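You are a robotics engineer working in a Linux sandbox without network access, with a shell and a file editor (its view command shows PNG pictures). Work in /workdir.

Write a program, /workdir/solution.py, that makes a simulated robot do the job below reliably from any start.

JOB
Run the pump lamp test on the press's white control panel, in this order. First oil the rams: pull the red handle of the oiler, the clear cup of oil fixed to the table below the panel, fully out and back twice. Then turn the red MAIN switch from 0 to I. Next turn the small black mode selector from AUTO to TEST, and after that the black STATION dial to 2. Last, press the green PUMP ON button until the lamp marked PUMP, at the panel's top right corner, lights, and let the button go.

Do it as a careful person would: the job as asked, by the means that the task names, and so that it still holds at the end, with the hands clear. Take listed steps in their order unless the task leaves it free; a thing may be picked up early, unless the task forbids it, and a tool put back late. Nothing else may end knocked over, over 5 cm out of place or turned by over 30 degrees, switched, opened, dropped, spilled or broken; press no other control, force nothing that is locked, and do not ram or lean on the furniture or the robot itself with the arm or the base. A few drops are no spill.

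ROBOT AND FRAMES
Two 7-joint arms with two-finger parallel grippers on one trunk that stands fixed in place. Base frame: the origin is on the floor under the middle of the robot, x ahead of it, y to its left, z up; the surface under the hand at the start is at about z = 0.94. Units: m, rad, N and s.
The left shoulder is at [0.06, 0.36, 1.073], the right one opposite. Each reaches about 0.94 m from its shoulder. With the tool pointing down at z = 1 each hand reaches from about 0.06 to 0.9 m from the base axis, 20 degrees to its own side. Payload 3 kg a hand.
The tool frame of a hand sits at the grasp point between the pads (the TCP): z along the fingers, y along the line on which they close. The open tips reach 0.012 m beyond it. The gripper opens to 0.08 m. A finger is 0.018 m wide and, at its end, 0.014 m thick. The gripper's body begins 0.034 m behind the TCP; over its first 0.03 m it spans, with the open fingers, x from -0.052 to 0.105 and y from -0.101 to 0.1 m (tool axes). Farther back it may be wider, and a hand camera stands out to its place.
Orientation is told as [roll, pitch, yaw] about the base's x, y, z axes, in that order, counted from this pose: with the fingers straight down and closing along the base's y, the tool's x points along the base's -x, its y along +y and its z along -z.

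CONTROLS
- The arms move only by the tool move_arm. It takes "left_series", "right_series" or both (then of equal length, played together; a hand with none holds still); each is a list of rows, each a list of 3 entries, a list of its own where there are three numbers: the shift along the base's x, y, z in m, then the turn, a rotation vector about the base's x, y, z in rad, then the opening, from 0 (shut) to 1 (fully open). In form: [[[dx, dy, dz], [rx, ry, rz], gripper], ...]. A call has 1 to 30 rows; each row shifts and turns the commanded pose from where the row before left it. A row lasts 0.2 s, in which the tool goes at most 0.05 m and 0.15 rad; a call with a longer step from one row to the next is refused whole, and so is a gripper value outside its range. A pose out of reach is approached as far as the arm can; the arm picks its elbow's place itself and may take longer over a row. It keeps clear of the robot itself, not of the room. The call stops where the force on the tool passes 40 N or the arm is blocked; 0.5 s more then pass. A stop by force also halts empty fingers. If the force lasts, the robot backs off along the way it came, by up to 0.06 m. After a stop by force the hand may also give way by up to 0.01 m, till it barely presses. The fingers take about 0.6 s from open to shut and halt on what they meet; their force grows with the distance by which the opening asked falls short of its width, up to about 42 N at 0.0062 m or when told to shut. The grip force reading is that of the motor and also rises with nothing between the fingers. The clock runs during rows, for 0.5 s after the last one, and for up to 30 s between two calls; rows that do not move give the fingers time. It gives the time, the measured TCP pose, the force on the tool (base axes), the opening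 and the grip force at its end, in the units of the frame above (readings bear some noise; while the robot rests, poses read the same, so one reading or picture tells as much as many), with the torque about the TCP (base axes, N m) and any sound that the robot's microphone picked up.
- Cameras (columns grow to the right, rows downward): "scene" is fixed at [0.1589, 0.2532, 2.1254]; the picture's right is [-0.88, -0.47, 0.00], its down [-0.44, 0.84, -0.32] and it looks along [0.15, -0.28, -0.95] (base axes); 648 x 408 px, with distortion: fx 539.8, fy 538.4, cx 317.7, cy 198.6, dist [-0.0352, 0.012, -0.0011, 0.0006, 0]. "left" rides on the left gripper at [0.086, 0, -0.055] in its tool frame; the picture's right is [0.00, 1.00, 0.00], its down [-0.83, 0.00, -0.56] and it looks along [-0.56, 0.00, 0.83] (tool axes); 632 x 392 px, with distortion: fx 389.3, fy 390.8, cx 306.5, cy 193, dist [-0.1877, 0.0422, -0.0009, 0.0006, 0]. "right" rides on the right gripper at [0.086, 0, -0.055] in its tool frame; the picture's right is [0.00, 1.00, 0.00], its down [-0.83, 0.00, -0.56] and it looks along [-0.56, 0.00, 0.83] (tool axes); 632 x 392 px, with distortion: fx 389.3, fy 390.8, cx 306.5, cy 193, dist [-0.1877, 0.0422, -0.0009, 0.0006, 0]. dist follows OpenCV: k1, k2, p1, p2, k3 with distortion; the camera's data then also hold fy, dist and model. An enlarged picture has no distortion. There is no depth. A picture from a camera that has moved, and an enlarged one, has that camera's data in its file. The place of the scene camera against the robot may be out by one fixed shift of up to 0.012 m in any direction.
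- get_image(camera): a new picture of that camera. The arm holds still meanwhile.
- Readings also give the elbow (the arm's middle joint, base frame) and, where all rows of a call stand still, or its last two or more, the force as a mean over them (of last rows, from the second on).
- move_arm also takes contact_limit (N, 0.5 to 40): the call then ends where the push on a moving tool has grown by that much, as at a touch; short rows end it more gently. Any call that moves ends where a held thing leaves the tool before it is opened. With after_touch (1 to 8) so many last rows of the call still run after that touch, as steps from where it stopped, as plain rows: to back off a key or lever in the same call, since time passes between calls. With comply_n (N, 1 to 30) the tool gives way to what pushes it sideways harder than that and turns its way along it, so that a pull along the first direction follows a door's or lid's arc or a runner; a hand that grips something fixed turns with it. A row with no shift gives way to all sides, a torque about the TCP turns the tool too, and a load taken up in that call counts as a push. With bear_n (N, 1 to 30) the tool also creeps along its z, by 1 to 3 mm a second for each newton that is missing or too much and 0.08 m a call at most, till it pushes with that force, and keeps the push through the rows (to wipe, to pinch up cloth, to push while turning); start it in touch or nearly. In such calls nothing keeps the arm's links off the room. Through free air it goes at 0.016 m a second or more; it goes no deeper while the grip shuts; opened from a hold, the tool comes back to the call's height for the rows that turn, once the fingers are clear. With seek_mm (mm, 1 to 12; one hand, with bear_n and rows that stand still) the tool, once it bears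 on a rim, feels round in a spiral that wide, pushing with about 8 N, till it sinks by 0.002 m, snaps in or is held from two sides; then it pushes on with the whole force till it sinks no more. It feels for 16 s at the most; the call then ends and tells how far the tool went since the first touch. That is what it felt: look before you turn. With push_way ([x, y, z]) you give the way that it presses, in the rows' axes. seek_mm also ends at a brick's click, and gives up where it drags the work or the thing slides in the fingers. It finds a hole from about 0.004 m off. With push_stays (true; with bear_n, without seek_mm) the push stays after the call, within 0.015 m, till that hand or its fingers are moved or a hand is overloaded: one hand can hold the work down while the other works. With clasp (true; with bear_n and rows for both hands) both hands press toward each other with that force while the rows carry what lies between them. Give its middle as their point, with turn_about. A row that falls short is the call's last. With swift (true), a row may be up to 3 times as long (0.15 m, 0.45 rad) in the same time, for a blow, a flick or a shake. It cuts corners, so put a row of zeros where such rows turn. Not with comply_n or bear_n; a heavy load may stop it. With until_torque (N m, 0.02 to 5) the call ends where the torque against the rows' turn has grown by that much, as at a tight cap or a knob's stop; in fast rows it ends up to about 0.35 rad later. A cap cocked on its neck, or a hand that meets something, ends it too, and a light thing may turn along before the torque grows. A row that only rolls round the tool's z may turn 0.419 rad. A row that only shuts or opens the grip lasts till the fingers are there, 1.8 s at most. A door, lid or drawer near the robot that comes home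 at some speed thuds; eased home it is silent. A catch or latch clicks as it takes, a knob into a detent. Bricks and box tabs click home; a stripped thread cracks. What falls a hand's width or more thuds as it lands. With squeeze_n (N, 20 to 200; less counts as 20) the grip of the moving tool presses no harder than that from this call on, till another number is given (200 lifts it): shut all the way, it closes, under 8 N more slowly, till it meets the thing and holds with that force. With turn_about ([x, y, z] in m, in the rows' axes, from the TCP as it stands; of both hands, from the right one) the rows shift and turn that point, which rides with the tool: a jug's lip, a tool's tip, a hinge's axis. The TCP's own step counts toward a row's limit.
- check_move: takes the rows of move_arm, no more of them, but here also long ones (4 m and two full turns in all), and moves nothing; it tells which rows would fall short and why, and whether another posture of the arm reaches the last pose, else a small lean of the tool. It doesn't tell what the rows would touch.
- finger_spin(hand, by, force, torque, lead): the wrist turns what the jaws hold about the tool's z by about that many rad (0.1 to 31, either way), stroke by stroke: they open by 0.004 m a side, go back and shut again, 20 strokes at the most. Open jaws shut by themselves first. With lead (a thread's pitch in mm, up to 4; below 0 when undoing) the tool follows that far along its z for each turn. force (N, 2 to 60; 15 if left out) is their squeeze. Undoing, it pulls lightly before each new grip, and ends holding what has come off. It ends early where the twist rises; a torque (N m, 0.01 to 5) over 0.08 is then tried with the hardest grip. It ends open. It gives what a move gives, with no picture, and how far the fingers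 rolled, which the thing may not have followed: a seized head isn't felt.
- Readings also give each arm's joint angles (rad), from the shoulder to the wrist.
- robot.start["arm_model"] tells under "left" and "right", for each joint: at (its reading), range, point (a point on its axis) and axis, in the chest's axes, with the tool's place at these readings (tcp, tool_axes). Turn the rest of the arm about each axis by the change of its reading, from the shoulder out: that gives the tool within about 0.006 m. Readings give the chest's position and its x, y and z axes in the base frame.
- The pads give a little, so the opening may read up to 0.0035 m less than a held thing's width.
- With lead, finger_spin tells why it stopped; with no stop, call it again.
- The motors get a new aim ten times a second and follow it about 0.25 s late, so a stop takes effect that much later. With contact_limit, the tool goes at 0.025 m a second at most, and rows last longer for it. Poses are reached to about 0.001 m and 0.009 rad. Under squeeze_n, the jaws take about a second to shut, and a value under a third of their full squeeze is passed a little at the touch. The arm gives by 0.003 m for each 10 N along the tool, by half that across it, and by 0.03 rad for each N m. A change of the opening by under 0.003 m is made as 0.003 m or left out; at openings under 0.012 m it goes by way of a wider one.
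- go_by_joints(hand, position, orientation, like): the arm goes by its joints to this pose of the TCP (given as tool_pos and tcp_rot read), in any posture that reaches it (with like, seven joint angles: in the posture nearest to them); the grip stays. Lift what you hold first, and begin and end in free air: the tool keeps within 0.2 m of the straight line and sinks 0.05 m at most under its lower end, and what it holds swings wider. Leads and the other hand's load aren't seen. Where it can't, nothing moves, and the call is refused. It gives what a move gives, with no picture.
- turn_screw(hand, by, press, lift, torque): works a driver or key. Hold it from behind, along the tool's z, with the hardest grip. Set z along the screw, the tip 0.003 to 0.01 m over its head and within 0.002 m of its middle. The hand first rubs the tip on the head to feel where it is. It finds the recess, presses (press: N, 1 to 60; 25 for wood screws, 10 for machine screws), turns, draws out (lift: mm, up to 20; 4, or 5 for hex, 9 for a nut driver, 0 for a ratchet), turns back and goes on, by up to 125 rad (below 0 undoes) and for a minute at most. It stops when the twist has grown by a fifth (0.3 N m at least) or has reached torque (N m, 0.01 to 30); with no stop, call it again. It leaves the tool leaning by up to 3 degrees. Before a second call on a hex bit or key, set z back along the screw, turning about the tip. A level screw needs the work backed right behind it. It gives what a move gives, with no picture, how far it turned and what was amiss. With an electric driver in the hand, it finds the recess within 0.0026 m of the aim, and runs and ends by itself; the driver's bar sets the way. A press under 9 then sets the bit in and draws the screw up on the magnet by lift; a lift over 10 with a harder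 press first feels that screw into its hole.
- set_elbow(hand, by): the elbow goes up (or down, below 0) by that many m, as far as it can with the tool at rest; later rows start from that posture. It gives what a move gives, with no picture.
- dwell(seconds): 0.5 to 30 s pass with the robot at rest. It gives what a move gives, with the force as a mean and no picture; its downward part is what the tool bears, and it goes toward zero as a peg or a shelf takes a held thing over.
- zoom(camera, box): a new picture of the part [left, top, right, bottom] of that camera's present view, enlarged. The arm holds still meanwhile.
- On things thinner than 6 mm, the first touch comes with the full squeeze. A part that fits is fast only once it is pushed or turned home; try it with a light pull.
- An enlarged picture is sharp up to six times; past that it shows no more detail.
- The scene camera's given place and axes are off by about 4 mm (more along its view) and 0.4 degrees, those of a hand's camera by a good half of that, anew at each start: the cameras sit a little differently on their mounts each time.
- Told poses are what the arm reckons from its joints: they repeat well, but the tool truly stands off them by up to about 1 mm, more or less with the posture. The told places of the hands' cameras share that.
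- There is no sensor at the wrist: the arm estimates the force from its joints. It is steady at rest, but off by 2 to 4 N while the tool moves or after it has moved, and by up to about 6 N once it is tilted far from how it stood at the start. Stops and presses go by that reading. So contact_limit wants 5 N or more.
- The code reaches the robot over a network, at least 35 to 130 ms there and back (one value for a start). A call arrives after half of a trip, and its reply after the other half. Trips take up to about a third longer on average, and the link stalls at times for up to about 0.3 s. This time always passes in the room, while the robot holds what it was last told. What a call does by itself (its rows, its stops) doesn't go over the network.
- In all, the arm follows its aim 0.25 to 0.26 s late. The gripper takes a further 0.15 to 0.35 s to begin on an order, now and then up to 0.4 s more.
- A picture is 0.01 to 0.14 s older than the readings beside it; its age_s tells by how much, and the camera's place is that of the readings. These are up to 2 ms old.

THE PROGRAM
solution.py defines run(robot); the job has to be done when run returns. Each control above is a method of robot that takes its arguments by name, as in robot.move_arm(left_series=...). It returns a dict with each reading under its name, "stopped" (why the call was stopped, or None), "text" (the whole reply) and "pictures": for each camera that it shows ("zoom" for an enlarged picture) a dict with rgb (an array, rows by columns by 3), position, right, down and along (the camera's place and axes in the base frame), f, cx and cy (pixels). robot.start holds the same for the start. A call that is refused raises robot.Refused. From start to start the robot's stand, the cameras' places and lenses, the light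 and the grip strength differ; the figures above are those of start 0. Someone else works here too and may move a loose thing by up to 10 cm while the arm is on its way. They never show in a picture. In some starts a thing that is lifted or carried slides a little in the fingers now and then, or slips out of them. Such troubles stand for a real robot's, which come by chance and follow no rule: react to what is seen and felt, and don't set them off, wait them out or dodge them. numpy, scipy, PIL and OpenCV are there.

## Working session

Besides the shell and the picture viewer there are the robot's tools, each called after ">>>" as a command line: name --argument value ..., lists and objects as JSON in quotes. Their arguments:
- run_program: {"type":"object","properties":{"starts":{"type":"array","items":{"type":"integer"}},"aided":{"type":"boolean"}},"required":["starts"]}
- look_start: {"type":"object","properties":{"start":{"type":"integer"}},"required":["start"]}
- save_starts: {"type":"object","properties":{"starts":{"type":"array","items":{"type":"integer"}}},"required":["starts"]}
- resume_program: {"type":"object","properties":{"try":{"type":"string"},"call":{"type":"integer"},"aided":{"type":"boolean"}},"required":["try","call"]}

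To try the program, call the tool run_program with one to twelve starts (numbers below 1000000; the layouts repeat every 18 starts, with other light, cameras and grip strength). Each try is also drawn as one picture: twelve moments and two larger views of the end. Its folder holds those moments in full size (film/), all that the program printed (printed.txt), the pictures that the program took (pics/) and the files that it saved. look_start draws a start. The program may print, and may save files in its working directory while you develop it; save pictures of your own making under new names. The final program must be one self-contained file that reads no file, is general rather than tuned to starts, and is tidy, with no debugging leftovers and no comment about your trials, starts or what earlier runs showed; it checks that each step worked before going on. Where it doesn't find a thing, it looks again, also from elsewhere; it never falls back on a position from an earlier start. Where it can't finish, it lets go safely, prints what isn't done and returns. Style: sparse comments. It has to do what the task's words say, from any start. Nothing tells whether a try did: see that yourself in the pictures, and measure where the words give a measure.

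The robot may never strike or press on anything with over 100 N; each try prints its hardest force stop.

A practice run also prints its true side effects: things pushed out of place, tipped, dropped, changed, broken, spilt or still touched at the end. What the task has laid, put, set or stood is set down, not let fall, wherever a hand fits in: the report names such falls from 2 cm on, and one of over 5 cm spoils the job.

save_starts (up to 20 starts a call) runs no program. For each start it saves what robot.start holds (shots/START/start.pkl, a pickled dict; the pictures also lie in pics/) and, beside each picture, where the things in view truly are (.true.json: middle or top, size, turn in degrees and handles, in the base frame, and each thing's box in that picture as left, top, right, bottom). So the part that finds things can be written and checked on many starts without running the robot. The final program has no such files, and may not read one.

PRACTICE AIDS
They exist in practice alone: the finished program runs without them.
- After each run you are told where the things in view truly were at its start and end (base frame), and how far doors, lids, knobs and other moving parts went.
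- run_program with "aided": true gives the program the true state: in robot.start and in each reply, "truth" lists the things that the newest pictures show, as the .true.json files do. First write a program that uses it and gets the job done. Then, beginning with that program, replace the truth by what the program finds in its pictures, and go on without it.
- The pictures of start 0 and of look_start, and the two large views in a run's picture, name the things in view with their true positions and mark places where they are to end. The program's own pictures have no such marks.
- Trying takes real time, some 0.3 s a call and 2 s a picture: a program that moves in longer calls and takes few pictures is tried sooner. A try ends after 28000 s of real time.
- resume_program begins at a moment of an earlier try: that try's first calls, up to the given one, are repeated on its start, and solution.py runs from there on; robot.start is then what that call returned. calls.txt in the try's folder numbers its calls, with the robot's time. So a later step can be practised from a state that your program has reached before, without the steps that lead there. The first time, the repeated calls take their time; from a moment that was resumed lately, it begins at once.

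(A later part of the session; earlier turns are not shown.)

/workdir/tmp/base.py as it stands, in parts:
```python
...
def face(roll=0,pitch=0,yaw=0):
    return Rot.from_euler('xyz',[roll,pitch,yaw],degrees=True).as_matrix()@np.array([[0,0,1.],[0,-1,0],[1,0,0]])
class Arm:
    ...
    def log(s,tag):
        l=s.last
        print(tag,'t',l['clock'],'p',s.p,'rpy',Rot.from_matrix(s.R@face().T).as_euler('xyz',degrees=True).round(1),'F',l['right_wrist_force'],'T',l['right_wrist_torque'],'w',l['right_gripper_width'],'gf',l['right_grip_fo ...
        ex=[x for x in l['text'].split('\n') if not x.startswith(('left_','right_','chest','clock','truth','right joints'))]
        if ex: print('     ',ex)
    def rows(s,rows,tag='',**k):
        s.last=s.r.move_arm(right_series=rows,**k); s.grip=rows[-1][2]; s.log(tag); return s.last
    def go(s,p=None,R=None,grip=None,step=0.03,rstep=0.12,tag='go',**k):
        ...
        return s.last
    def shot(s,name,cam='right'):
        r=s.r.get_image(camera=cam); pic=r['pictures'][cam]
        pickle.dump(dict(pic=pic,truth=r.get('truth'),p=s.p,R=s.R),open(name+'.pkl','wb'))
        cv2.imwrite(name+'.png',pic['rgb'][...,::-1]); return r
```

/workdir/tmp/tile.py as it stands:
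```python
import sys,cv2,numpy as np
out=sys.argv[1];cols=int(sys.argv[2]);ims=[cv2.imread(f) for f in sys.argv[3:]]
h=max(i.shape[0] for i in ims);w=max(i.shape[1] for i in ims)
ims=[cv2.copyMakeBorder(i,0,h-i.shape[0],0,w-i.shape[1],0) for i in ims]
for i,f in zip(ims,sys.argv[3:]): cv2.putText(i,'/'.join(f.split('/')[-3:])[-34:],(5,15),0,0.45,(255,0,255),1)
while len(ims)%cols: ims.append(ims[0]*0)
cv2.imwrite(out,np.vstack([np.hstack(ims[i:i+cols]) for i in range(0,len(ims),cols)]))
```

View /workdir/tmp/t.png

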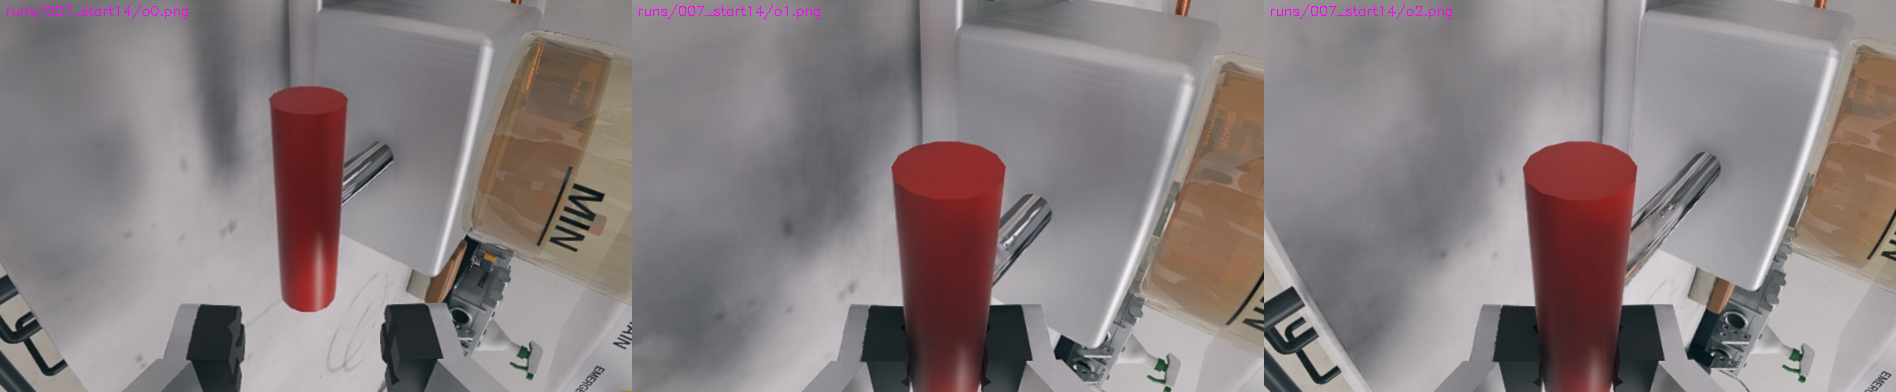

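```bash
cd /workdir; python3 - <<'E'
s=open('tmp/base.py').read()
s=s.replace("        print(tag,'t'","        if tag=='go' and not l['stopped'] and 'reach' not in l['text']: return\n        print(tag,'t'")
s=s.replace("    def shot(s,name,cam='right'):","    def shot(s,name,cam='right'):\n        s.log(name)")
open('tmp/base.py','w').write(s)
E
cat tmp/base.py > solution.py; cat >> solution.py <<'E'
def run(robot):
    a=Arm(robot)
    T={t['name']:t for t in robot.start['truth']}
    H=lambda n:np.array(T[n]['handles'][0])
    X=np.array([1.,0,0]);Z=np.array([0,0,1.]);Y=np.array([0,1.,0])
    M=np.array(T['main switch']['pivot'])
    a.shot('s0')
    a.go(a.p+[-0.02,-0.06,-0.03]); a.shot('s1')
    a.go(M+[-0.22,-0.03,0.17],face(0,90,270))
    a.go(M+[-0.22,0.0,0.14],face(0,80,350),grip=0.45)
    a.go(M+[-0.20,0.06,0.12],face(0,40,5)); a.shot('s2')
    a.go(M+[-0.17,0.06,0.11],face(0,0,0)); a.shot('s3')
    a.go(M+[-0.16,0.03,0.23],face(0,-20,0)); a.shot('s4')
    a.go(M+[-0.17,0.04,0.07],face(70,0,5)); a.shot('s5')
    a.go(M+[-0.16,0.12,0.06],face(-70,0,12)); a.shot('s6')
    a.go(M+[-0.27,0.08,0.02],face(0,38,10)); a.shot('s7')
    h=H('oiler handle')
    a.go(h+[-0.06,-0.01,0.11],face(0,38,0)); a.shot('s8')
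    R=face(-90,38,0)
    a.go(h-Y*0.019-R[:,2]*0.08+Z*0.02,R); a.shot('s9')
    a.go(h-Y*0.019-R[:,2]*0.045,R); a.shot('s10')
    a.go(h-Y*0.019-R[:,2]*0.08+Z*0.02,R)
    a.go(M+[-0.27,0.06,0.02],face(-45,30,10))
    a.go(M+[-0.12,0.0,0.02],face(-90,0,0))
    for i,(n,a0,a1) in enumerate([('main switch',-90,0),('mode selector',-40,40),('station selector',60,-20)]):
        h=H(n)
        a.go(h-X*0.055,face(a0)); a.shot('k%d'%i)
        a.go(h-X*0.006,face(a0),step=0.01)
        a.rows([[[0,0,0],[0,0,0],0]],'shut',squeeze_n=20)
        a.rows([[[0,0,0],[float(np.radians(a1-a0))/15,0,0],0]]*15,'turn',until_torque=1.0)
        a.rows([[[0,0,0],[0,0,0],0.45]],'open')
        a.go(h-X*0.055,face(a1)); a.shot('e%d'%i)
    h=H('pump on button')
    a.go(h-X*0.06,face(0),grip=0); a.shot('b0')
    a.go(h-X*0.018,face(0))
    a.rows([[[0.002,0,0],[0,0,0],0]]*9,'press',contact_limit=8)
    a.shot('l0','scene')
    a.go(h-X*0.06,face(0))
    a.go(M+[-0.16,0.03,0.23],face(0,-20,0)); a.shot('l1')
E
```

```text
(no output)
```

>>> run_program --starts '[5,7,12,13]' --aided true

```text
start 5: the program ran to its end; ended at 77 s after 58 calls; force stops 1, the hardest at 40 N; side effects: none; picture: runs/008_start5/film.png
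truly, at the start (base frame, m): oiler handle middle [0.325, 0.08, 0.985], slid to -0.0 (shut 0.0, open 0.035); main switch middle [0.537, -0.116, 1.216], turned to -90.0 degrees (shut -90.0, open 0.0); mode selector middle [0.535, 0.067, 1.265], turned to -40.0 degrees (shut -40.0, open 40.0); station selector middle [0.537, -0.024, 1.216], turned to 60.0 degrees (shut -60.0, open 60.0); pump on button middle [0.544, 0.067, 1.345], slid to -0.0 (shut 0.0, open 0.005); ram up button middle [0.544, -0.116, 1.345], slid to -0.0 (shut 0.0, open 0.005); ram down button middle [0.544, -0.207, 1.345], slid to -0.0 (shut 0.0, open 0.005); pump off button middle [0.544, -0.024, 1.345], slid to -0.0 (shut 0.0, open 0.005); cycle button middle [0.544, 0.067, 1.216], slid to -0.0 (shut 0.0, open 0.005); oiler lid middle [0.4, 0.08, 1.144], turned 0.0 degrees; emergency stop button middle [0.527, -0.207, 1.216], slid to 0.0 (shut 0.0, open 0.008); oil pad tin middle [0.6, -0.03, 0.948], turned 0.0 degrees
truly, at the end (base frame, m): oiler handle middle [0.325, 0.08, 0.985], slid to -0.0 (shut 0.0, open 0.035); main switch middle [0.537, -0.116, 1.216], turned to -0.1 degrees (shut -90.0, open 0.0); mode selector middle [0.535, 0.067, 1.265], turned to -39.5 degrees (shut -40.0, open 40.0); station selector middle [0.537, -0.024, 1.216], turned to -20.0 degrees (shut -60.0, open 60.0); pump on button middle [0.544, 0.067, 1.345], slid to -0.0 (shut 0.0, open 0.005); ram up button middle [0.544, -0.116, 1.345], slid to -0.0 (shut 0.0, open 0.005); pump off button middle [0.544, -0.024, 1.345], slid to -0.0 (shut 0.0, open 0.005); ram down button middle [0.544, -0.207, 1.345], slid to -0.0 (shut 0.0, open 0.005); emergency stop button middle [0.527, -0.207, 1.216], slid to 0.0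 (shut 0.0, open 0.008); cycle button middle [0.544, 0.067, 1.216], slid to -0.0 (shut 0.0, open 0.005); oiler lid middle [0.4, 0.08, 1.144], turned 0.0 degrees; oil pad tin middle [0.6, -0.03, 0.948], turned 0.0 degrees
truly, parts that move: oiler handle slides from 0 (shut) to 35 (open) mm: -0 at the start, -0 to -0 on the way, -0 at the end; main switch turns from -90 (shut) to 0 (open) degrees: -90 at the start, -90 to -0 on the way, -0.1 at the end; mode selector turns from -40 (shut) to 40 (open) degrees: -40 at the start, -40 to -33.1 on the way, -39.5 at the end; station selector turns from -60 (shut) to 60 (open) degrees: 60 at the start, -20 to 60 on the way, -20 at the end; pump on button slides from 0 (shut) to 5 (open) mm: -0 at the start, -0 to 3.9 on the way, -0 at the end; ram up button slides from 0 (shut) to 5 (open) mm: -0 at the start, -0 to -0 on the way, -0 at the end; ram down button slides from 0 (shut) to 5 (open) mm: -0 at the start, -0 to -0 on the way, -0 at the end; pump off button slides from 0 (shut) to 5 (open) mm: -0 at the start, -0 to -0 on the way, -0 at the end
[ 0.5227 -0.0242  1.2152] rpy [60.   0.3  0.1] F [-0.6, -2.9, 0.5] T [0.02, -0.02, 0.14] w 0.0121 gf 21.2 q [0.878, -0.26, -0.065, 2.374, -2.032, 0.948, 0.162] stop None
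      ['stops so far: 1, the hardest at 40 N']
turn t 66.2 p [ 0.5227 -0.0238  1.2154] rpy [-20.    0.1   0. ] F [0.4, -2.6, 0.5] T [0.02, 0.12, 0.43] w 0.0121 gf 21.1 q [0.77, -0.257, 0.037, 2.37, -2.023, 0.93, -1.222] stop None
      ['heard: click, click', 'stops so far: 1, the hardest at 40 N']
open t 67.4 p [ 0.5227 -0.0238  1.2153] rpy [-20.    0.1   0. ] F [0.3, -2.3, 0.5] T [0.03, 0.07, 0.15] w 0.036 gf 0.0 q [0.77, -0.257, 0.037, 2.37, -2.023, 0.93, -1.222] stop None
      ['stops so far: 1, the hardest at 40 N']
e2 t 68.4 p [ 0.4725 -0.0233  1.2162] rpy [-20.   -0.   -0.1] F [0.9, -0.7, 2.5] T [0.08, 0.31, -0.07] w 0.036 gf 0.0 q [0.848, -0.361, 0.061, 2.475, -1.937, 1.007, -1.262] stop None
      ['stops so far: 1, the hardest at 40 N']
b0 t 70.2 p [0.4777 0.0674 1.3451] rpy [-0.   0.1 -0.3] F [-0.4, -2.3, 1.7] T [0.07, 0.23, 0.11] w 0.0 gf 16.6 q [0.887, -0.22, 0.12, 2.066, -1.714, 1.025, -1.248] stop None
      ['stops so far: 1, the hardest at 40 N']
press t 73.5 p [0.5291 0.066  1.3455] rpy [ 0.  -0.  -0.1] F [-5.4, -2.5, 2.4] T [0.05, 0.15, 0.11] w 0.0 gf 16.5 q [0.836, -0.133, 0.077, 1.972, -1.763, 0.939, -1.237] stop stopped in row 9 (right hand): the force on the tool changed by as much as was asked; the commanded pose now lies on the row's line, as far along as the tool got
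      ['heard: click', 'stops so far: 1, the hardest at 40 N', "stopped in row 9 (right hand): the force on the tool changed by as much as was asked; the commanded pose now lies on the row's line, as far along as the tool got"]
l0 t 73.5 p [0.5291 0.066  1.3455] rpy [ 0.  -0.  -0.1] F [-5.4, -2.5, 2.4] T [0.05, 0.15, 0.11] w 0.0 gf 16.5 q [0.836, -0.133, 0.077, 1.972, -1.763, 0.939, -1.237] stop stopped in row 9 (right hand): the force on the tool changed by as much as was asked; the commanded pose now lies on the row's line, as far along as the tool got
      ['heard: click', 'stops so far: 1, the hardest at 40 N', "stopped in row 9 (right hand): the force on the tool changed by as much as was asked; the commanded pose now lies on the row's line, as far along as the tool got"]
l1 t 76.6 p [ 0.3896 -0.0858  1.4457] rpy [  0. -20.   0.] F [0.3, -0.5, 2.4] T [0.12, 0.19, -0.03] w 0.0 gf 16.4 q [0.822, -0.778, 0.101, 2.435, -1.995, 0.974, -1.203] stop None
      ['stops so far: 1, the hardest at 40 N']

start 7: the program ran to its end; ended at 78 s after 58 calls; force stops 0; side effects: none; picture: runs/008_start7/film.png
truly, at the start (base frame, m): oiler handle middle [0.325, 0.03, 0.985], slid to -0.0 (shut 0.0, open 0.035); main switch middle [0.537, -0.166, 1.216], turned to -90.0 degrees (shut -90.0, open 0.0); mode selector middle [0.535, 0.017, 1.265], turned to -40.0 degrees (shut -40.0, open 40.0); station selector middle [0.537, -0.074, 1.216], turned to 60.0 degrees (shut -60.0, open 60.0); pump on button middle [0.544, 0.017, 1.345], slid to -0.0 (shut 0.0, open 0.005); ram up button middle [0.544, -0.166, 1.345], slid to -0.0 (shut 0.0, open 0.005); ram down button middle [0.544, -0.257, 1.345], slid to -0.0 (shut 0.0, open 0.005); pump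 off button middle [0.544, -0.074, 1.345], slid to -0.0 (shut 0.0, open 0.005); emergency stop button middle [0.527, -0.257, 1.216], slid to 0.0 (shut 0.0, open 0.008); cycle button middle [0.544, 0.017, 1.216], slid to -0.0 (shut 0.0, open 0.005); oiler lid middle [0.4, 0.03, 1.144], turned 0.0 degrees
truly, at the end (base frame, m): oiler handle middle [0.325, 0.03, 0.985], slid to -0.0 (shut 0.0, open 0.035); main switch middle [0.537, -0.166, 1.216], turned to -0.0 degrees (shut -90.0, open 0.0); mode selector middle [0.535, 0.017, 1.265], turned to 39.9 degrees (shut -40.0, open 40.0); station selector middle [0.537, -0.074, 1.216], turned to -20.5 degrees (shut -60.0, open 60.0); pump on button middle [0.544, 0.017, 1.345], slid to -0.0 (shut 0.0, open 0.005); ram up button middle [0.544, -0.166, 1.345], slid to -0.0 (shut 0.0, open 0.005); pump off button middle [0.544, -0.074, 1.345], slid to -0.0 (shut 0.0, open 0.005); ram down button middle [0.544, -0.257, 1.345], slid to -0.0 (shut 0.0, open 0.005); emergency stop button middle [0.527, -0.257, 1.216], slid to 0.0 (shut 0.0, open 0.008); oiler lid middle [0.4, 0.03, 1.144], turned 0.0 degrees
truly, parts that move: oiler handle slides from 0 (shut) to 35 (open) mm: -0 at the start, -0 to -0 on the way, -0 at the end; main switch turns from -90 (shut) to 0 (open) degrees: -90 at the start, -90 to -0 on the way, -0 at the end; mode selector turns from -40 (shut) to 40 (open) degrees: -40 at the start, -40 to 39.9 on the way, 39.9 at the end; station selector turns from -60 (shut) to 60 (open) degrees: 60 at the start, -20.5 to 60 on the way, -20.5 at the end; pump on button slides from 0 (shut) to 5 (open) mm: -0 at the start, -0 to 3.9 on the way, -0 at the end; ram up button slides from 0 (shut) to 5 (open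) mm: -0 at the start, -0 to -0 on the way, -0 at the end; ram down button slides from 0 (shut) to 5 (open) mm: -0 at the start, -0 to -0 on the way, -0 at the end; pump off button slides from 0 (shut) to 5 (open) mm: -0 at the start, -0 to -0 on the way, -0 at the end
[39.8 -0.1 -0.2] F [-0.6, -1.9, -1.6] T [0.0, -0.04, 0.27] w 0.0361 gf 0.2 q [0.972, -0.309, 0.0, 2.325, -1.859, 1.04, -0.351] stop None
k2 t 60.7 p [ 0.4725 -0.0745  1.2154] rpy [60.5 -0.2  0.6] F [-0.8, -2.5, -0.2] T [0.02, 0.01, 0.45] w 0.0361 gf 0.0 q [0.939, -0.496, -0.113, 2.59, -2.044, 0.972, 0.141] stop None
shut t 64.1 p [ 0.522  -0.0746  1.2163] rpy [59.8  0.1 -0.2] F [0.6, -3.0, 0.6] T [-0.03, 0.0, 0.03] w 0.012 gf 20.0 q [0.902, -0.374, -0.169, 2.473, -2.114, 0.913, 0.168] stop None
turn t 67.6 p [ 0.522  -0.0745  1.2163] rpy [-20.4  -0.2   0.1] F [0.1, -6.3, 0.3] T [-0.07, 0.02, 0.52] w 0.012 gf 19.3 q [0.768, -0.367, -0.049, 2.47, -2.108, 0.878, -1.203] stop None
      ['heard: click, click']
open t 68.8 p [ 0.5218 -0.0738  1.2162] rpy [-20.4  -0.2   0.1] F [-0.9, -3.6, -0.2] T [-0.06, -0.03, 0.51] w 0.0361 gf 0.0 q [0.77, -0.367, -0.049, 2.47, -2.107, 0.878, -1.204] stop None
e2 t 69.7 p [ 0.4735 -0.074   1.2163] rpy [-19.9  -0.1  -0.3] F [-0.6, -4.0, 1.2] T [-0.02, 0.07, 0.47] w 0.0361 gf 0.0 q [0.824, -0.483, -0.009, 2.578, -2.011, 0.942, -1.25] stop None
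b0 t 71.7 p [0.4775 0.0176 1.3449] rpy [ 0.2  0.3 -0.2] F [-1.5, -3.3, -0.5] T [0.02, 0.02, 0.35] w 0.0 gf 14.3 q [0.878, -0.347, 0.059, 2.19, -1.742, 0.956, -1.236] stop None
press t 74.9 p [0.5295 0.0174 1.345 ] rpy [-0.2 -0.1 -0.1] F [-3.8, -3.3, -1.4] T [-0.02, -0.08, 0.37] w 0.0 gf 14.5 q [0.829, -0.246, 0.012, 2.089, -1.805, 0.874, -1.215] stop stopped in row 8 (right hand): the force on the tool changed by as much as was asked; the commanded pose now lies on the row's line, as far along as the tool got
      ['heard: click', "stopped in row 8 (right hand): the force on the tool changed by as much as was asked; the commanded pose now lies on the row's line, as far along as the tool got"]
l0 t 74.9 p [0.5295 0.0174 1.345 ] rpy [-0.2 -0.1 -0.1] F [-3.8, -3.3, -1.4] T [-0.02, -0.08, 0.37] w 0.0 gf 14.5 q [0.829, -0.246, 0.012, 2.089, -1.805, 0.874, -1.215] stop stopped in row 8 (right hand): the force on the tool changed by as much as was asked; the commanded pose now lies on the row's line, as far along as the tool got
      ['heard: click', "stopped in row 8 (right hand): the force on the tool changed by as much as was asked; the commanded pose now lies on the row's line, as far along as the tool got"]
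l1 t 78.1 p [ 0.3902 -0.1356  1.4457] rpy [  0.1 -19.8   0.2] F [-0.6, -1.2, -1.4] T [-0.1, -0.04, 0.18] w 0.0 gf 13.9 q [0.808, -0.908, 0.017, 2.508, -2.039, 0.883, -1.225] stop None

start 12: the program ran to its end; ended at 83 s after 58 calls; force stops 0; side effects: none; picture: runs/008_start12/film.png
truly, at the start (base frame, m): oiler handle middle [0.325, 0.08, 0.985], slid to -0.0 (shut 0.0, open 0.035); main switch middle [0.537, -0.116, 1.216], turned to -90.0 degrees (shut -90.0, open 0.0); mode selector middle [0.535, 0.067, 1.265], turned to -40.0 degrees (shut -40.0, open 40.0); station selector middle [0.537, -0.024, 1.216], turned to 60.0 degrees (shut -60.0, open 60.0); pump on button middle [0.544, 0.067, 1.345], slid to -0.0 (shut 0.0, open 0.005); ram down button middle [0.544, -0.207, 1.345], slid to -0.0 (shut 0.0, open 0.005); ram up button middle [0.544, -0.116, 1.345], slid to -0.0 (shut 0.0, open 0.005); pump off button middle [0.544, -0.024, 1.345], slid to -0.0 (shut 0.0, open 0.005); emergency stop button middle [0.527, -0.207, 1.216], slid to 0.0 (shut 0.0, open 0.008); cycle button middle [0.544, 0.067, 1.216], slid to -0.0 (shut 0.0, open 0.005); oiler lid middle [0.4, 0.08, 1.144], turned 0.0 degrees
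truly, at the end (base frame, m): oiler handle middle [0.325, 0.08, 0.985], slid to -0.0 (shut 0.0, open 0.035); main switch middle [0.537, -0.116, 1.216], turned to -0.1 degrees (shut -90.0, open 0.0); mode selector middle [0.535, 0.067, 1.265], turned to 40.0 degrees (shut -40.0, open 40.0); station selector middle [0.537, -0.024, 1.216], turned to -20.1 degrees (shut -60.0, open 60.0); pump on button middle [0.544, 0.067, 1.345], slid to -0.0 (shut 0.0, open 0.005); ram up button middle [0.544, -0.116, 1.345], slid to -0.0 (shut 0.0, open 0.005); pump off button middle [0.544, -0.024, 1.345], slid to -0.0 (shut 0.0, open 0.005); ram down button middle [0.544, -0.207, 1.345], slid to -0.0 (shut 0.0, open 0.005); emergency stop button middle [0.527, -0.207, 1.216], slid to 0.0 (shut 0.0, open 0.008); oiler lid middle [0.4, 0.08, 1.144], turned 0.0 degrees
truly, parts that move: oiler handle slides from 0 (shut) to 35 (open) mm: -0 at the start, -0 to -0 on the way, -0 at the end; main switch turns from -90 (shut) to 0 (open) degrees: -90 at the start, -90 to -0.1 on the way, -0.1 at the end; mode selector turns from -40 (shut) to 40 (open) degrees: -40 at the start, -40 to 40 on the way, 40 at the end; station selector turns from -60 (shut) to 60 (open) degrees: 60 at the start, -20.2 to 60 on the way, -20.1 at the end; pump on button slides from 0 (shut) to 5 (open) mm: -0 at the start, -0 to 3.9 on the way, -0 at the end; ram down button slides from 0 (shut) to 5 (open) mm: -0 at the start, -0 to -0 on the way, -0 at the end; ram up button slides from 0 (shut) to 5 (open) mm: -0 at the start, -0 to -0 on the way, -0 at the end; pump off button slides from 0 (shut) to 5 (open) mm: -0 at the start, -0 to -0 on the way, -0 at the end
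4728 0.0672 1.2637] rpy [39.9  0.1  0.1] F [3.8, 0.6, 0.1] T [-0.23, 0.27, 0.07] w 0.036 gf 0.0 q [0.627, -0.195, 0.379, 2.196, -1.778, 1.028, -0.353] stop None
k2 t 63.3 p [ 0.473  -0.0234  1.2162] rpy [60.4 -0.1  0. ] F [3.5, 2.4, 0.5] T [-0.27, 0.45, -0.01] w 0.036 gf 0.0 q [0.637, -0.372, 0.244, 2.47, -1.922, 0.937, 0.169] stop None
shut t 67.6 p [ 0.5224 -0.0248  1.2156] rpy [59.5  0.1 -0.3] F [3.5, 1.6, -2.9] T [-0.31, 0.57, 0.1] w 0.012 gf 18.8 q [0.59, -0.264, 0.202, 2.367, -2.004, 0.897, 0.18] stop None
turn t 71.2 p [ 0.5224 -0.0244  1.2157] rpy [-20.3  -0.    0. ] F [1.9, 2.1, -4.3] T [-0.28, 0.67, -0.05] w 0.012 gf 19.1 q [0.496, -0.271, 0.286, 2.365, -2.002, 0.873, -1.199] stop None
      ['heard: click, click']
open t 73.6 p [ 0.5225 -0.0244  1.2149] rpy [-20.2  -0.1  -0. ] F [1.9, 2.2, 2.1] T [-0.34, 0.55, -0.1] w 0.036 gf 0.0 q [0.496, -0.269, 0.286, 2.367, -2.005, 0.874, -1.194] stop None
e2 t 74.6 p [ 0.4732 -0.0244  1.2171] rpy [-20.2  -0.    0.1] F [4.1, 1.7, 2.2] T [-0.24, 0.68, 0.0] w 0.036 gf 0.0 q [0.534, -0.386, 0.33, 2.466, -1.908, 0.901, -1.229] stop None
b0 t 76.5 p [0.4772 0.0674 1.3455] rpy [-0.  -0.  -0.5] F [2.9, 0.8, 1.7] T [-0.08, 0.53, -0.06] w 0.0 gf 14.5 q [0.574, -0.237, 0.393, 2.063, -1.669, 0.965, -1.239] stop None
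press t 79.9 p [0.5296 0.0669 1.3455] rpy [-0.   0.   0.2] F [0.0, 1.6, -2.8] T [-0.37, 0.07, -0.07] w 0.0 gf 14.4 q [0.531, -0.14, 0.356, 1.969, -1.74, 0.899, -1.227] stop stopped in row 8 (right hand): the force on the tool changed by as much as was asked; the commanded pose now lies on the row's line, as far along as the tool got
      ['heard: click', "stopped in row 8 (right hand): the force on the tool changed by as much as was asked; the commanded pose now lies on the row's line, as far along as the tool got"]
l0 t 79.9 p [0.5296 0.0669 1.3455] rpy [-0.   0.   0.2] F [0.0, 1.6, -2.8] T [-0.37, 0.07, -0.07] w 0.0 gf 14.4 q [0.531, -0.14, 0.356, 1.969, -1.74, 0.899, -1.227] stop stopped in row 8 (right hand): the force on the tool changed by as much as was asked; the commanded pose now lies on the row's line, as far along as the tool got
      ['heard: click', "stopped in row 8 (right hand): the force on the tool changed by as much as was asked; the commanded pose now lies on the row's line, as far along as the tool got"]
l1 t 83.0 p [ 0.3903 -0.0859  1.4462] rpy [  0.1 -19.9  -0.2] F [4.5, 2.0, -1.1] T [-0.15, 0.27, -0.09] w 0.0 gf 14.0 q [0.557, -0.805, 0.255, 2.414, -1.93, 0.822, -1.141] stop None

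start 13: the program ran to its end; ended at 80 s after 58 calls; force stops 0; side effects: none; picture: runs/008_start13/film.png
truly, at the start (base frame, m): oiler handle middle [0.325, 0.03, 0.985], slid to -0.0 (shut 0.0, open 0.035); main switch middle [0.537, -0.166, 1.216], turned to -90.0 degrees (shut -90.0, open 0.0); mode selector middle [0.535, 0.017, 1.265], turned to -40.0 degrees (shut -40.0, open 40.0); station selector middle [0.537, -0.074, 1.216], turned to 60.0 degrees (shut -60.0, open 60.0); pump on button middle [0.544, 0.017, 1.345], slid to -0.0 (shut 0.0, open 0.005); ram up button middle [0.544, -0.166, 1.345], slid to -0.0 (shut 0.0, open 0.005); pump off button middle [0.544, -0.074, 1.345], slid to -0.0 (shut 0.0, open 0.005); ram down button middle [0.544, -0.257, 1.345], slid to -0.0 (shut 0.0, open 0.005); emergency stop button middle [0.527, -0.257, 1.216], slid to 0.0 (shut 0.0, open 0.008); cycle button middle [0.544, 0.017, 1.216], slid to -0.0 (shut 0.0, open 0.005); oiler lid middle [0.4, 0.03, 1.144], turned 0.0 degrees
truly, at the end (base frame, m): oiler handle middle [0.325, 0.03, 0.985], slid to -0.0 (shut 0.0, open 0.035); main switch middle [0.537, -0.166, 1.216], turned to -0.0 degrees (shut -90.0, open 0.0); mode selector middle [0.535, 0.017, 1.265], turned to 39.9 degrees (shut -40.0, open 40.0); station selector middle [0.537, -0.074, 1.216], turned to -20.0 degrees (shut -60.0, open 60.0); pump on button middle [0.544, 0.017, 1.345], slid to -0.0 (shut 0.0, open 0.005); ram up button middle [0.544, -0.166, 1.345], slid to -0.0 (shut 0.0, open 0.005); pump off button middle [0.544, -0.074, 1.345], slid to -0.0 (shut 0.0, open 0.005); ram down button middle [0.544, -0.257, 1.345], slid to -0.0 (shut 0.0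, open 0.005); emergency stop button middle [0.527, -0.257, 1.216], slid to 0.0 (shut 0.0, open 0.008); oiler lid middle [0.4, 0.03, 1.144], turned 0.0 degrees
truly, parts that move: oiler handle slides from 0 (shut) to 35 (open) mm: -0 at the start, -0 to -0 on the way, -0 at the end; main switch turns from -90 (shut) to 0 (open) degrees: -90 at the start, -90 to -0 on the way, -0 at the end; mode selector turns from -40 (shut) to 40 (open) degrees: -40 at the start, -40 to 39.9 on the way, 39.9 at the end; station selector turns from -60 (shut) to 60 (open) degrees: 60 at the start, -20.1 to 60 on the way, -20 at the end; pump on button slides from 0 (shut) to 5 (open) mm: -0 at the start, -0 to 3.9 on the way, -0 at the end; ram up button slides from 0 (shut) to 5 (open) mm: -0 at the start, -0 to -0 on the way, -0 at the end; pump off button slides from 0 (shut) to 5 (open) mm: -0 at the start, -0 to -0 on the way, -0 at the end; ram down button slides from 0 (shut) to 5 (open) mm: -0 at the start, -0 to -0 on the way, -0 at the end
1] rpy [39.8 -0.2  0.1] F [-0.2, 2.1, 3.6] T [0.41, 0.34, -0.08] w 0.0361 gf 0.0 q [1.374, -0.335, -0.351, 2.335, -1.918, 1.145, -0.382] stop None
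k2 t 60.5 p [ 0.4731 -0.073   1.2158] rpy [60.2  0.1  0.1] F [-0.7, 1.5, 3.3] T [0.4, 0.51, 0.09] w 0.0361 gf 0.0 q [1.321, -0.548, -0.435, 2.601, -2.084, 1.134, 0.047] stop None
shut t 64.7 p [ 0.5222 -0.0744  1.2166] rpy [60.  -0.1 -0.1] F [-1.5, 0.4, 3.4] T [0.15, 0.47, 0.18] w 0.0121 gf 16.9 q [1.293, -0.435, -0.513, 2.491, -2.161, 1.04, 0.098] stop None
turn t 68.3 p [ 0.5222 -0.0741  1.2167] rpy [-20.1  -0.   -0. ] F [-1.4, 1.2, 2.3] T [0.4, 0.44, -0.03] w 0.0121 gf 17.2 q [1.157, -0.405, -0.394, 2.484, -2.142, 0.99, -1.272] stop None
      ['heard: click, click']
open t 69.4 p [ 0.5223 -0.0742  1.2167] rpy [-20.   -0.3   0. ] F [-2.2, 0.6, 0.3] T [0.39, 0.09, -0.02] w 0.0361 gf 0.0 q [1.155, -0.405, -0.393, 2.485, -2.147, 0.993, -1.267] stop None
e2 t 70.4 p [ 0.4722 -0.0749  1.2156] rpy [-20.   -0.3   0. ] F [-0.6, 3.0, 0.7] T [0.45, 0.14, -0.17] w 0.0361 gf 0.0 q [1.157, -0.518, -0.295, 2.601, -2.065, 1.072, -1.311] stop None
b0 t 72.8 p [0.4786 0.0177 1.3459] rpy [-0.   0.5  0.1] F [-1.2, 1.1, 1.1] T [0.3, 0.21, 0.17] w 0.0103 gf 0.0 q [1.251, -0.361, -0.25, 2.192, -1.806, 1.058, -1.267] stop None
press t 76.1 p [0.5297 0.0173 1.3446] rpy [-0.   0.   0.1] F [-4.2, 0.8, 1.6] T [0.42, 0.36, 0.13] w 0.0 gf 19.7 q [1.243, -0.267, -0.346, 2.096, -1.862, 0.958, -1.232] stop stopped in row 9 (right hand): the force on the tool changed by as much as was asked; the commanded pose now lies on the row's line, as far along as the tool got
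      ['heard: click', "stopped in row 9 (right hand): the force on the tool changed by as much as was asked; the commanded pose now lies on the row's line, as far along as the tool got"]
l0 t 76.1 p [0.5297 0.0173 1.3446] rpy [-0.   0.   0.1] F [-4.2, 0.8, 1.6] T [0.42, 0.36, 0.13] w 0.0 gf 19.7 q [1.243, -0.267, -0.346, 2.096, -1.862, 0.958, -1.232] stop stopped in row 9 (right hand): the force on the tool changed by as much as was asked; the commanded pose now lies on the row's line, as far along as the tool got
      ['heard: click', "stopped in row 9 (right hand): the force on the tool changed by as much as was asked; the commanded pose now lies on the row's line, as far along as the tool got"]
l1 t 79.9 p [ 0.3906 -0.1348  1.4457] rpy [  0.1 -20.1   0. ] F [-0.2, 2.8, 1.5] T [0.32, 0.24, -0.07] w 0.0 gf 19.7 q [1.145, -0.927, -0.162, 2.532, -2.121, 1.103, -1.332] stop None
```

```bash
cd /workdir; sed -e 's/ stop None//' runs/008_start5/printed.txt | grep -v "^ *\['stops so far: 1, the hardest at 40 N'\]" | cut -c1-260 | sed -n 1,26p; cd runs/008_start7; python3 ../../tmp/tile.py ../../tmp/t.png 3 s?.png s10.png k?.png l1.png
```

```text
s0 t 0.0 p [ 0.309  -0.1322  1.4546] rpy [  0.   89.9 180. ] F [0.0, 0.0, 0.0] T [0.0, 0.0, 0.0] w 0.0799 gf 0.0 q [0.518, -0.384, 0.136, 1.422, 0.059, 2.101, 0.675]
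s1 t 1.4 p [ 0.2889 -0.1919  1.4236] rpy [  0.   89.9 180. ] F [-0.5, 2.1, 0.4] T [-0.27, -0.09, -0.07] w 0.0799 gf 0.0 q [0.506, -0.593, 0.063, 1.684, 0.042, 2.051, 0.576]
s2 t 9.8 p [ 0.3501 -0.0556  1.3356] rpy [ 0.1 40.3  4.9] F [-3.0, -0.8, 1.4] T [0.11, -0.14, -0.02] w 0.0356 gf 0.1 q [1.215, -0.721, -0.096, 2.29, -0.86, 1.185, -1.92]
s3 t 11.8 p [ 0.3801 -0.0562  1.3259] rpy [ 0.1 -0.1  0.3] F [-2.1, -0.8, -0.1] T [0.05, -0.03, -0.05] w 0.0356 gf 0.2 q [0.963, -0.724, 0.086, 2.539, -1.669, 1.026, -1.279]
s4 t 13.5 p [ 0.3898 -0.0869  1.4461] rpy [  0.  -19.7  -0.2] F [-1.5, -1.2, 1.1] T [0.09, 0.22, -0.08] w 0.0356 gf 0.1 q [0.895, -0.775, 0.056, 2.435, -2.002, 1.016, -1.23]
s5 t 16.4 p [ 0.3805 -0.0762  1.2854] rpy [69.9  0.   5. ] F [-2.2, -1.0, 2.7] T [0.15, 0.3, -0.01] w 0.0356 gf 0.0 q [1.077, -0.808, -0.059, 2.677, -1.819, 0.993, 0.009]
s6 t 21.2 p [0.3907 0.004  1.2777] rpy [-69.9  -0.   12.1] F [0.0, -0.7, -0.7] T [0.03, -0.22, -0.02] w 0.0356 gf 0.2 q [0.894, -0.579, 0.112, 2.517, -1.874, 0.82, -2.276]
s7 t 24.3 p [ 0.2802 -0.0355  1.235 ] rpy [-0.1 37.9 10. ] F [-0.2, -1.4, 1.3] T [0.16, 0.03, 0.07] w 0.0356 gf 0.1 q [1.114, -0.824, 0.101, 2.602, -0.838, 0.99, -1.768]
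s8 t 26.3 p [0.2548 0.0693 1.0952] rpy [ 0.1 37.9 -0.3] F [-0.5, -0.8, 1.6] T [0.09, 0.18, 0.05] w 0.0356 gf 0.1 q [0.99, -0.312, 0.394, 2.466, -0.958, 1.014, -1.203]
s9 t 29.8 p [0.2521 0.0616 1.0548] rpy [-90.4  37.8  -0.1] F [-1.0, -0.5, 1.0] T [0.02, 0.04, -0.05] w 0.0356 gf 0.1 q [1.079, -0.264, 0.316, 2.524, -1.044, 0.993, -2.663]
s10 t 30.9 p [0.2796 0.0607 1.0124] rpy [-90.   38.3  -0. ] F [-1.6, -1.7, 0.0] T [0.18, -0.1, 0.02] w 0.0356 gf 0.0 q [1.023, -0.164, 0.291, 2.532, -1.169, 0.913, -2.562]
k0 t 37.6 p [ 0.4736 -0.1158  1.2148] rpy [-90.1  -0.   -0.3] F [-1.0, -2.1, 1.0] T [-0.03, 0.04, 0.22] w 0.0356 gf 0.0 q [0.696, -0.581, 0.012, 2.651, -2.073, 0.841, -2.447]
shut t 41.4 p [ 0.5216 -0.1154  1.2151] rpy [-89.9   0.1  -0. ] F [-3.5, -1.3, -4.6] T [-0.02, 0.3, 0.0] w 0.0121 gf 21.1 q [0.689, -0.449, -0.061, 2.536, -2.178, 0.805, -2.386]
turn t 45.0 p [ 0.5215 -0.1149  1.2147] rpy [-0.   0.   0.1] F [-0.8, -0.8, -9.5] T [0.2, 0.11, 0.02] w 0.0121 gf 21.2 q [0.892, -0.464, -0.239, 2.546, -2.192, 0.871, -0.867]
      ['heard: click']
open t 47.8 p [ 0.5218 -0.115   1.2131] rpy [ 0.  -0.   0.1] F [-0.4, -2.3, 0.7] T [0.13, 0.12, 0.19] w 0.036 gf 0.1 q [0.89, -0.463, -0.237, 2.548, -2.196, 0.873, -0.864]
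e0 t 48.7 p [ 0.4733 -0.1171  1.2186] rpy [-0.1  0.1 -0.4] F [-0.8, -1.6, 2.5] T [0.11, 0.27, 0.05] w 0.036 gf 0.0 q [0.888, -0.6, -0.152, 2.658, -2.084, 0.922, -0.941]
k1 t 50.8 p [0.4725 0.0676 1.2656] rpy [-39.9   0.1   0.2] F [-1.3, -2.9, 2.5] T [0.11, 0.23, 0.28] w 0.036 gf 0.0 q [0.963, -0.182, 0.07, 2.196, -1.81, 1.08, -1.761]
shut t 53.6 p [0.5229 0.0673 1.2644] rpy [-40.   -0.3   0.2] F [-1.2, -1.4, 1.1] T [0.05, 0.18, 0.0] w 0.0121 gf 21.4 q [0.913, -0.098, 0.028, 2.105, -1.874, 1.005, -1.742] stop stopped in row 1 (right hand): the force on the tool passed its limit at 40 N (the
      ['stops so far: 1, the hardest at 40 N', 'stopped in row 1 (right hand): the force on the tool passed its limit at 40 N (the readings are from after the stop); the commanded pose is now the measured one']
turn t 54.3 p [0.5229 0.0673 1.2644] rpy [-33.2  -0.2   0.2] F [-1.0, -1.6, 4.0] T [0.09, 0.42, 0.14] w 0.0119 gf 20.7 q [0.911, -0.098, 0.028, 2.105, -1.874, 1.004, -1.621] stop stopped in row 2 (right hand): the held thing left the tool; the commanded pose i
      ['stops so far: 1, the hardest at 40 N', 'stopped in row 2 (right hand): the held thing left the tool; the commanded pose is now the measured one']
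open t 55.5 p [0.5229 0.0673 1.2644] rpy [-33.2  -0.2   0.2] F [-1.3, -2.1, 4.0] T [0.13, 0.48, 0.12] w 0.0358 gf 0.1 q [0.911, -0.098, 0.028, 2.105, -1.874, 1.004, -1.621]
e1 t 58.2 p [0.4729 0.0678 1.2651] rpy [40.   0.1  0.3] F [0.6, -1.8, 1.6] T [0.11, 0.18, 0.1] w 0.0358 gf 0.1 q [0.941, -0.183, 0.089, 2.197, -1.81, 1.075, -0.363]
k2 t 59.9 p [ 0.4731 -0.0245  1.2165] rpy [60.1 -0.3 -0.2] F [-0.7, 0.3, 1.2] T [-0.01, 0.19, -0.15] w 0.0358 gf 0.1 q [0.925, -0.361, -0.009, 2.477, -1.953, 1.03, 0.131]
shut t 62.7 p [ 0.5227 -0.0242  1.2152] rpy [60.   0.3  0.1] F [-0.6, -2.9, 0.5] T [0.02, -0.02, 0.14] w 0.0121 gf 21.2 q [0.878, -0.26, -0.065, 2.374, -2.032, 0.948, 0.162]
```

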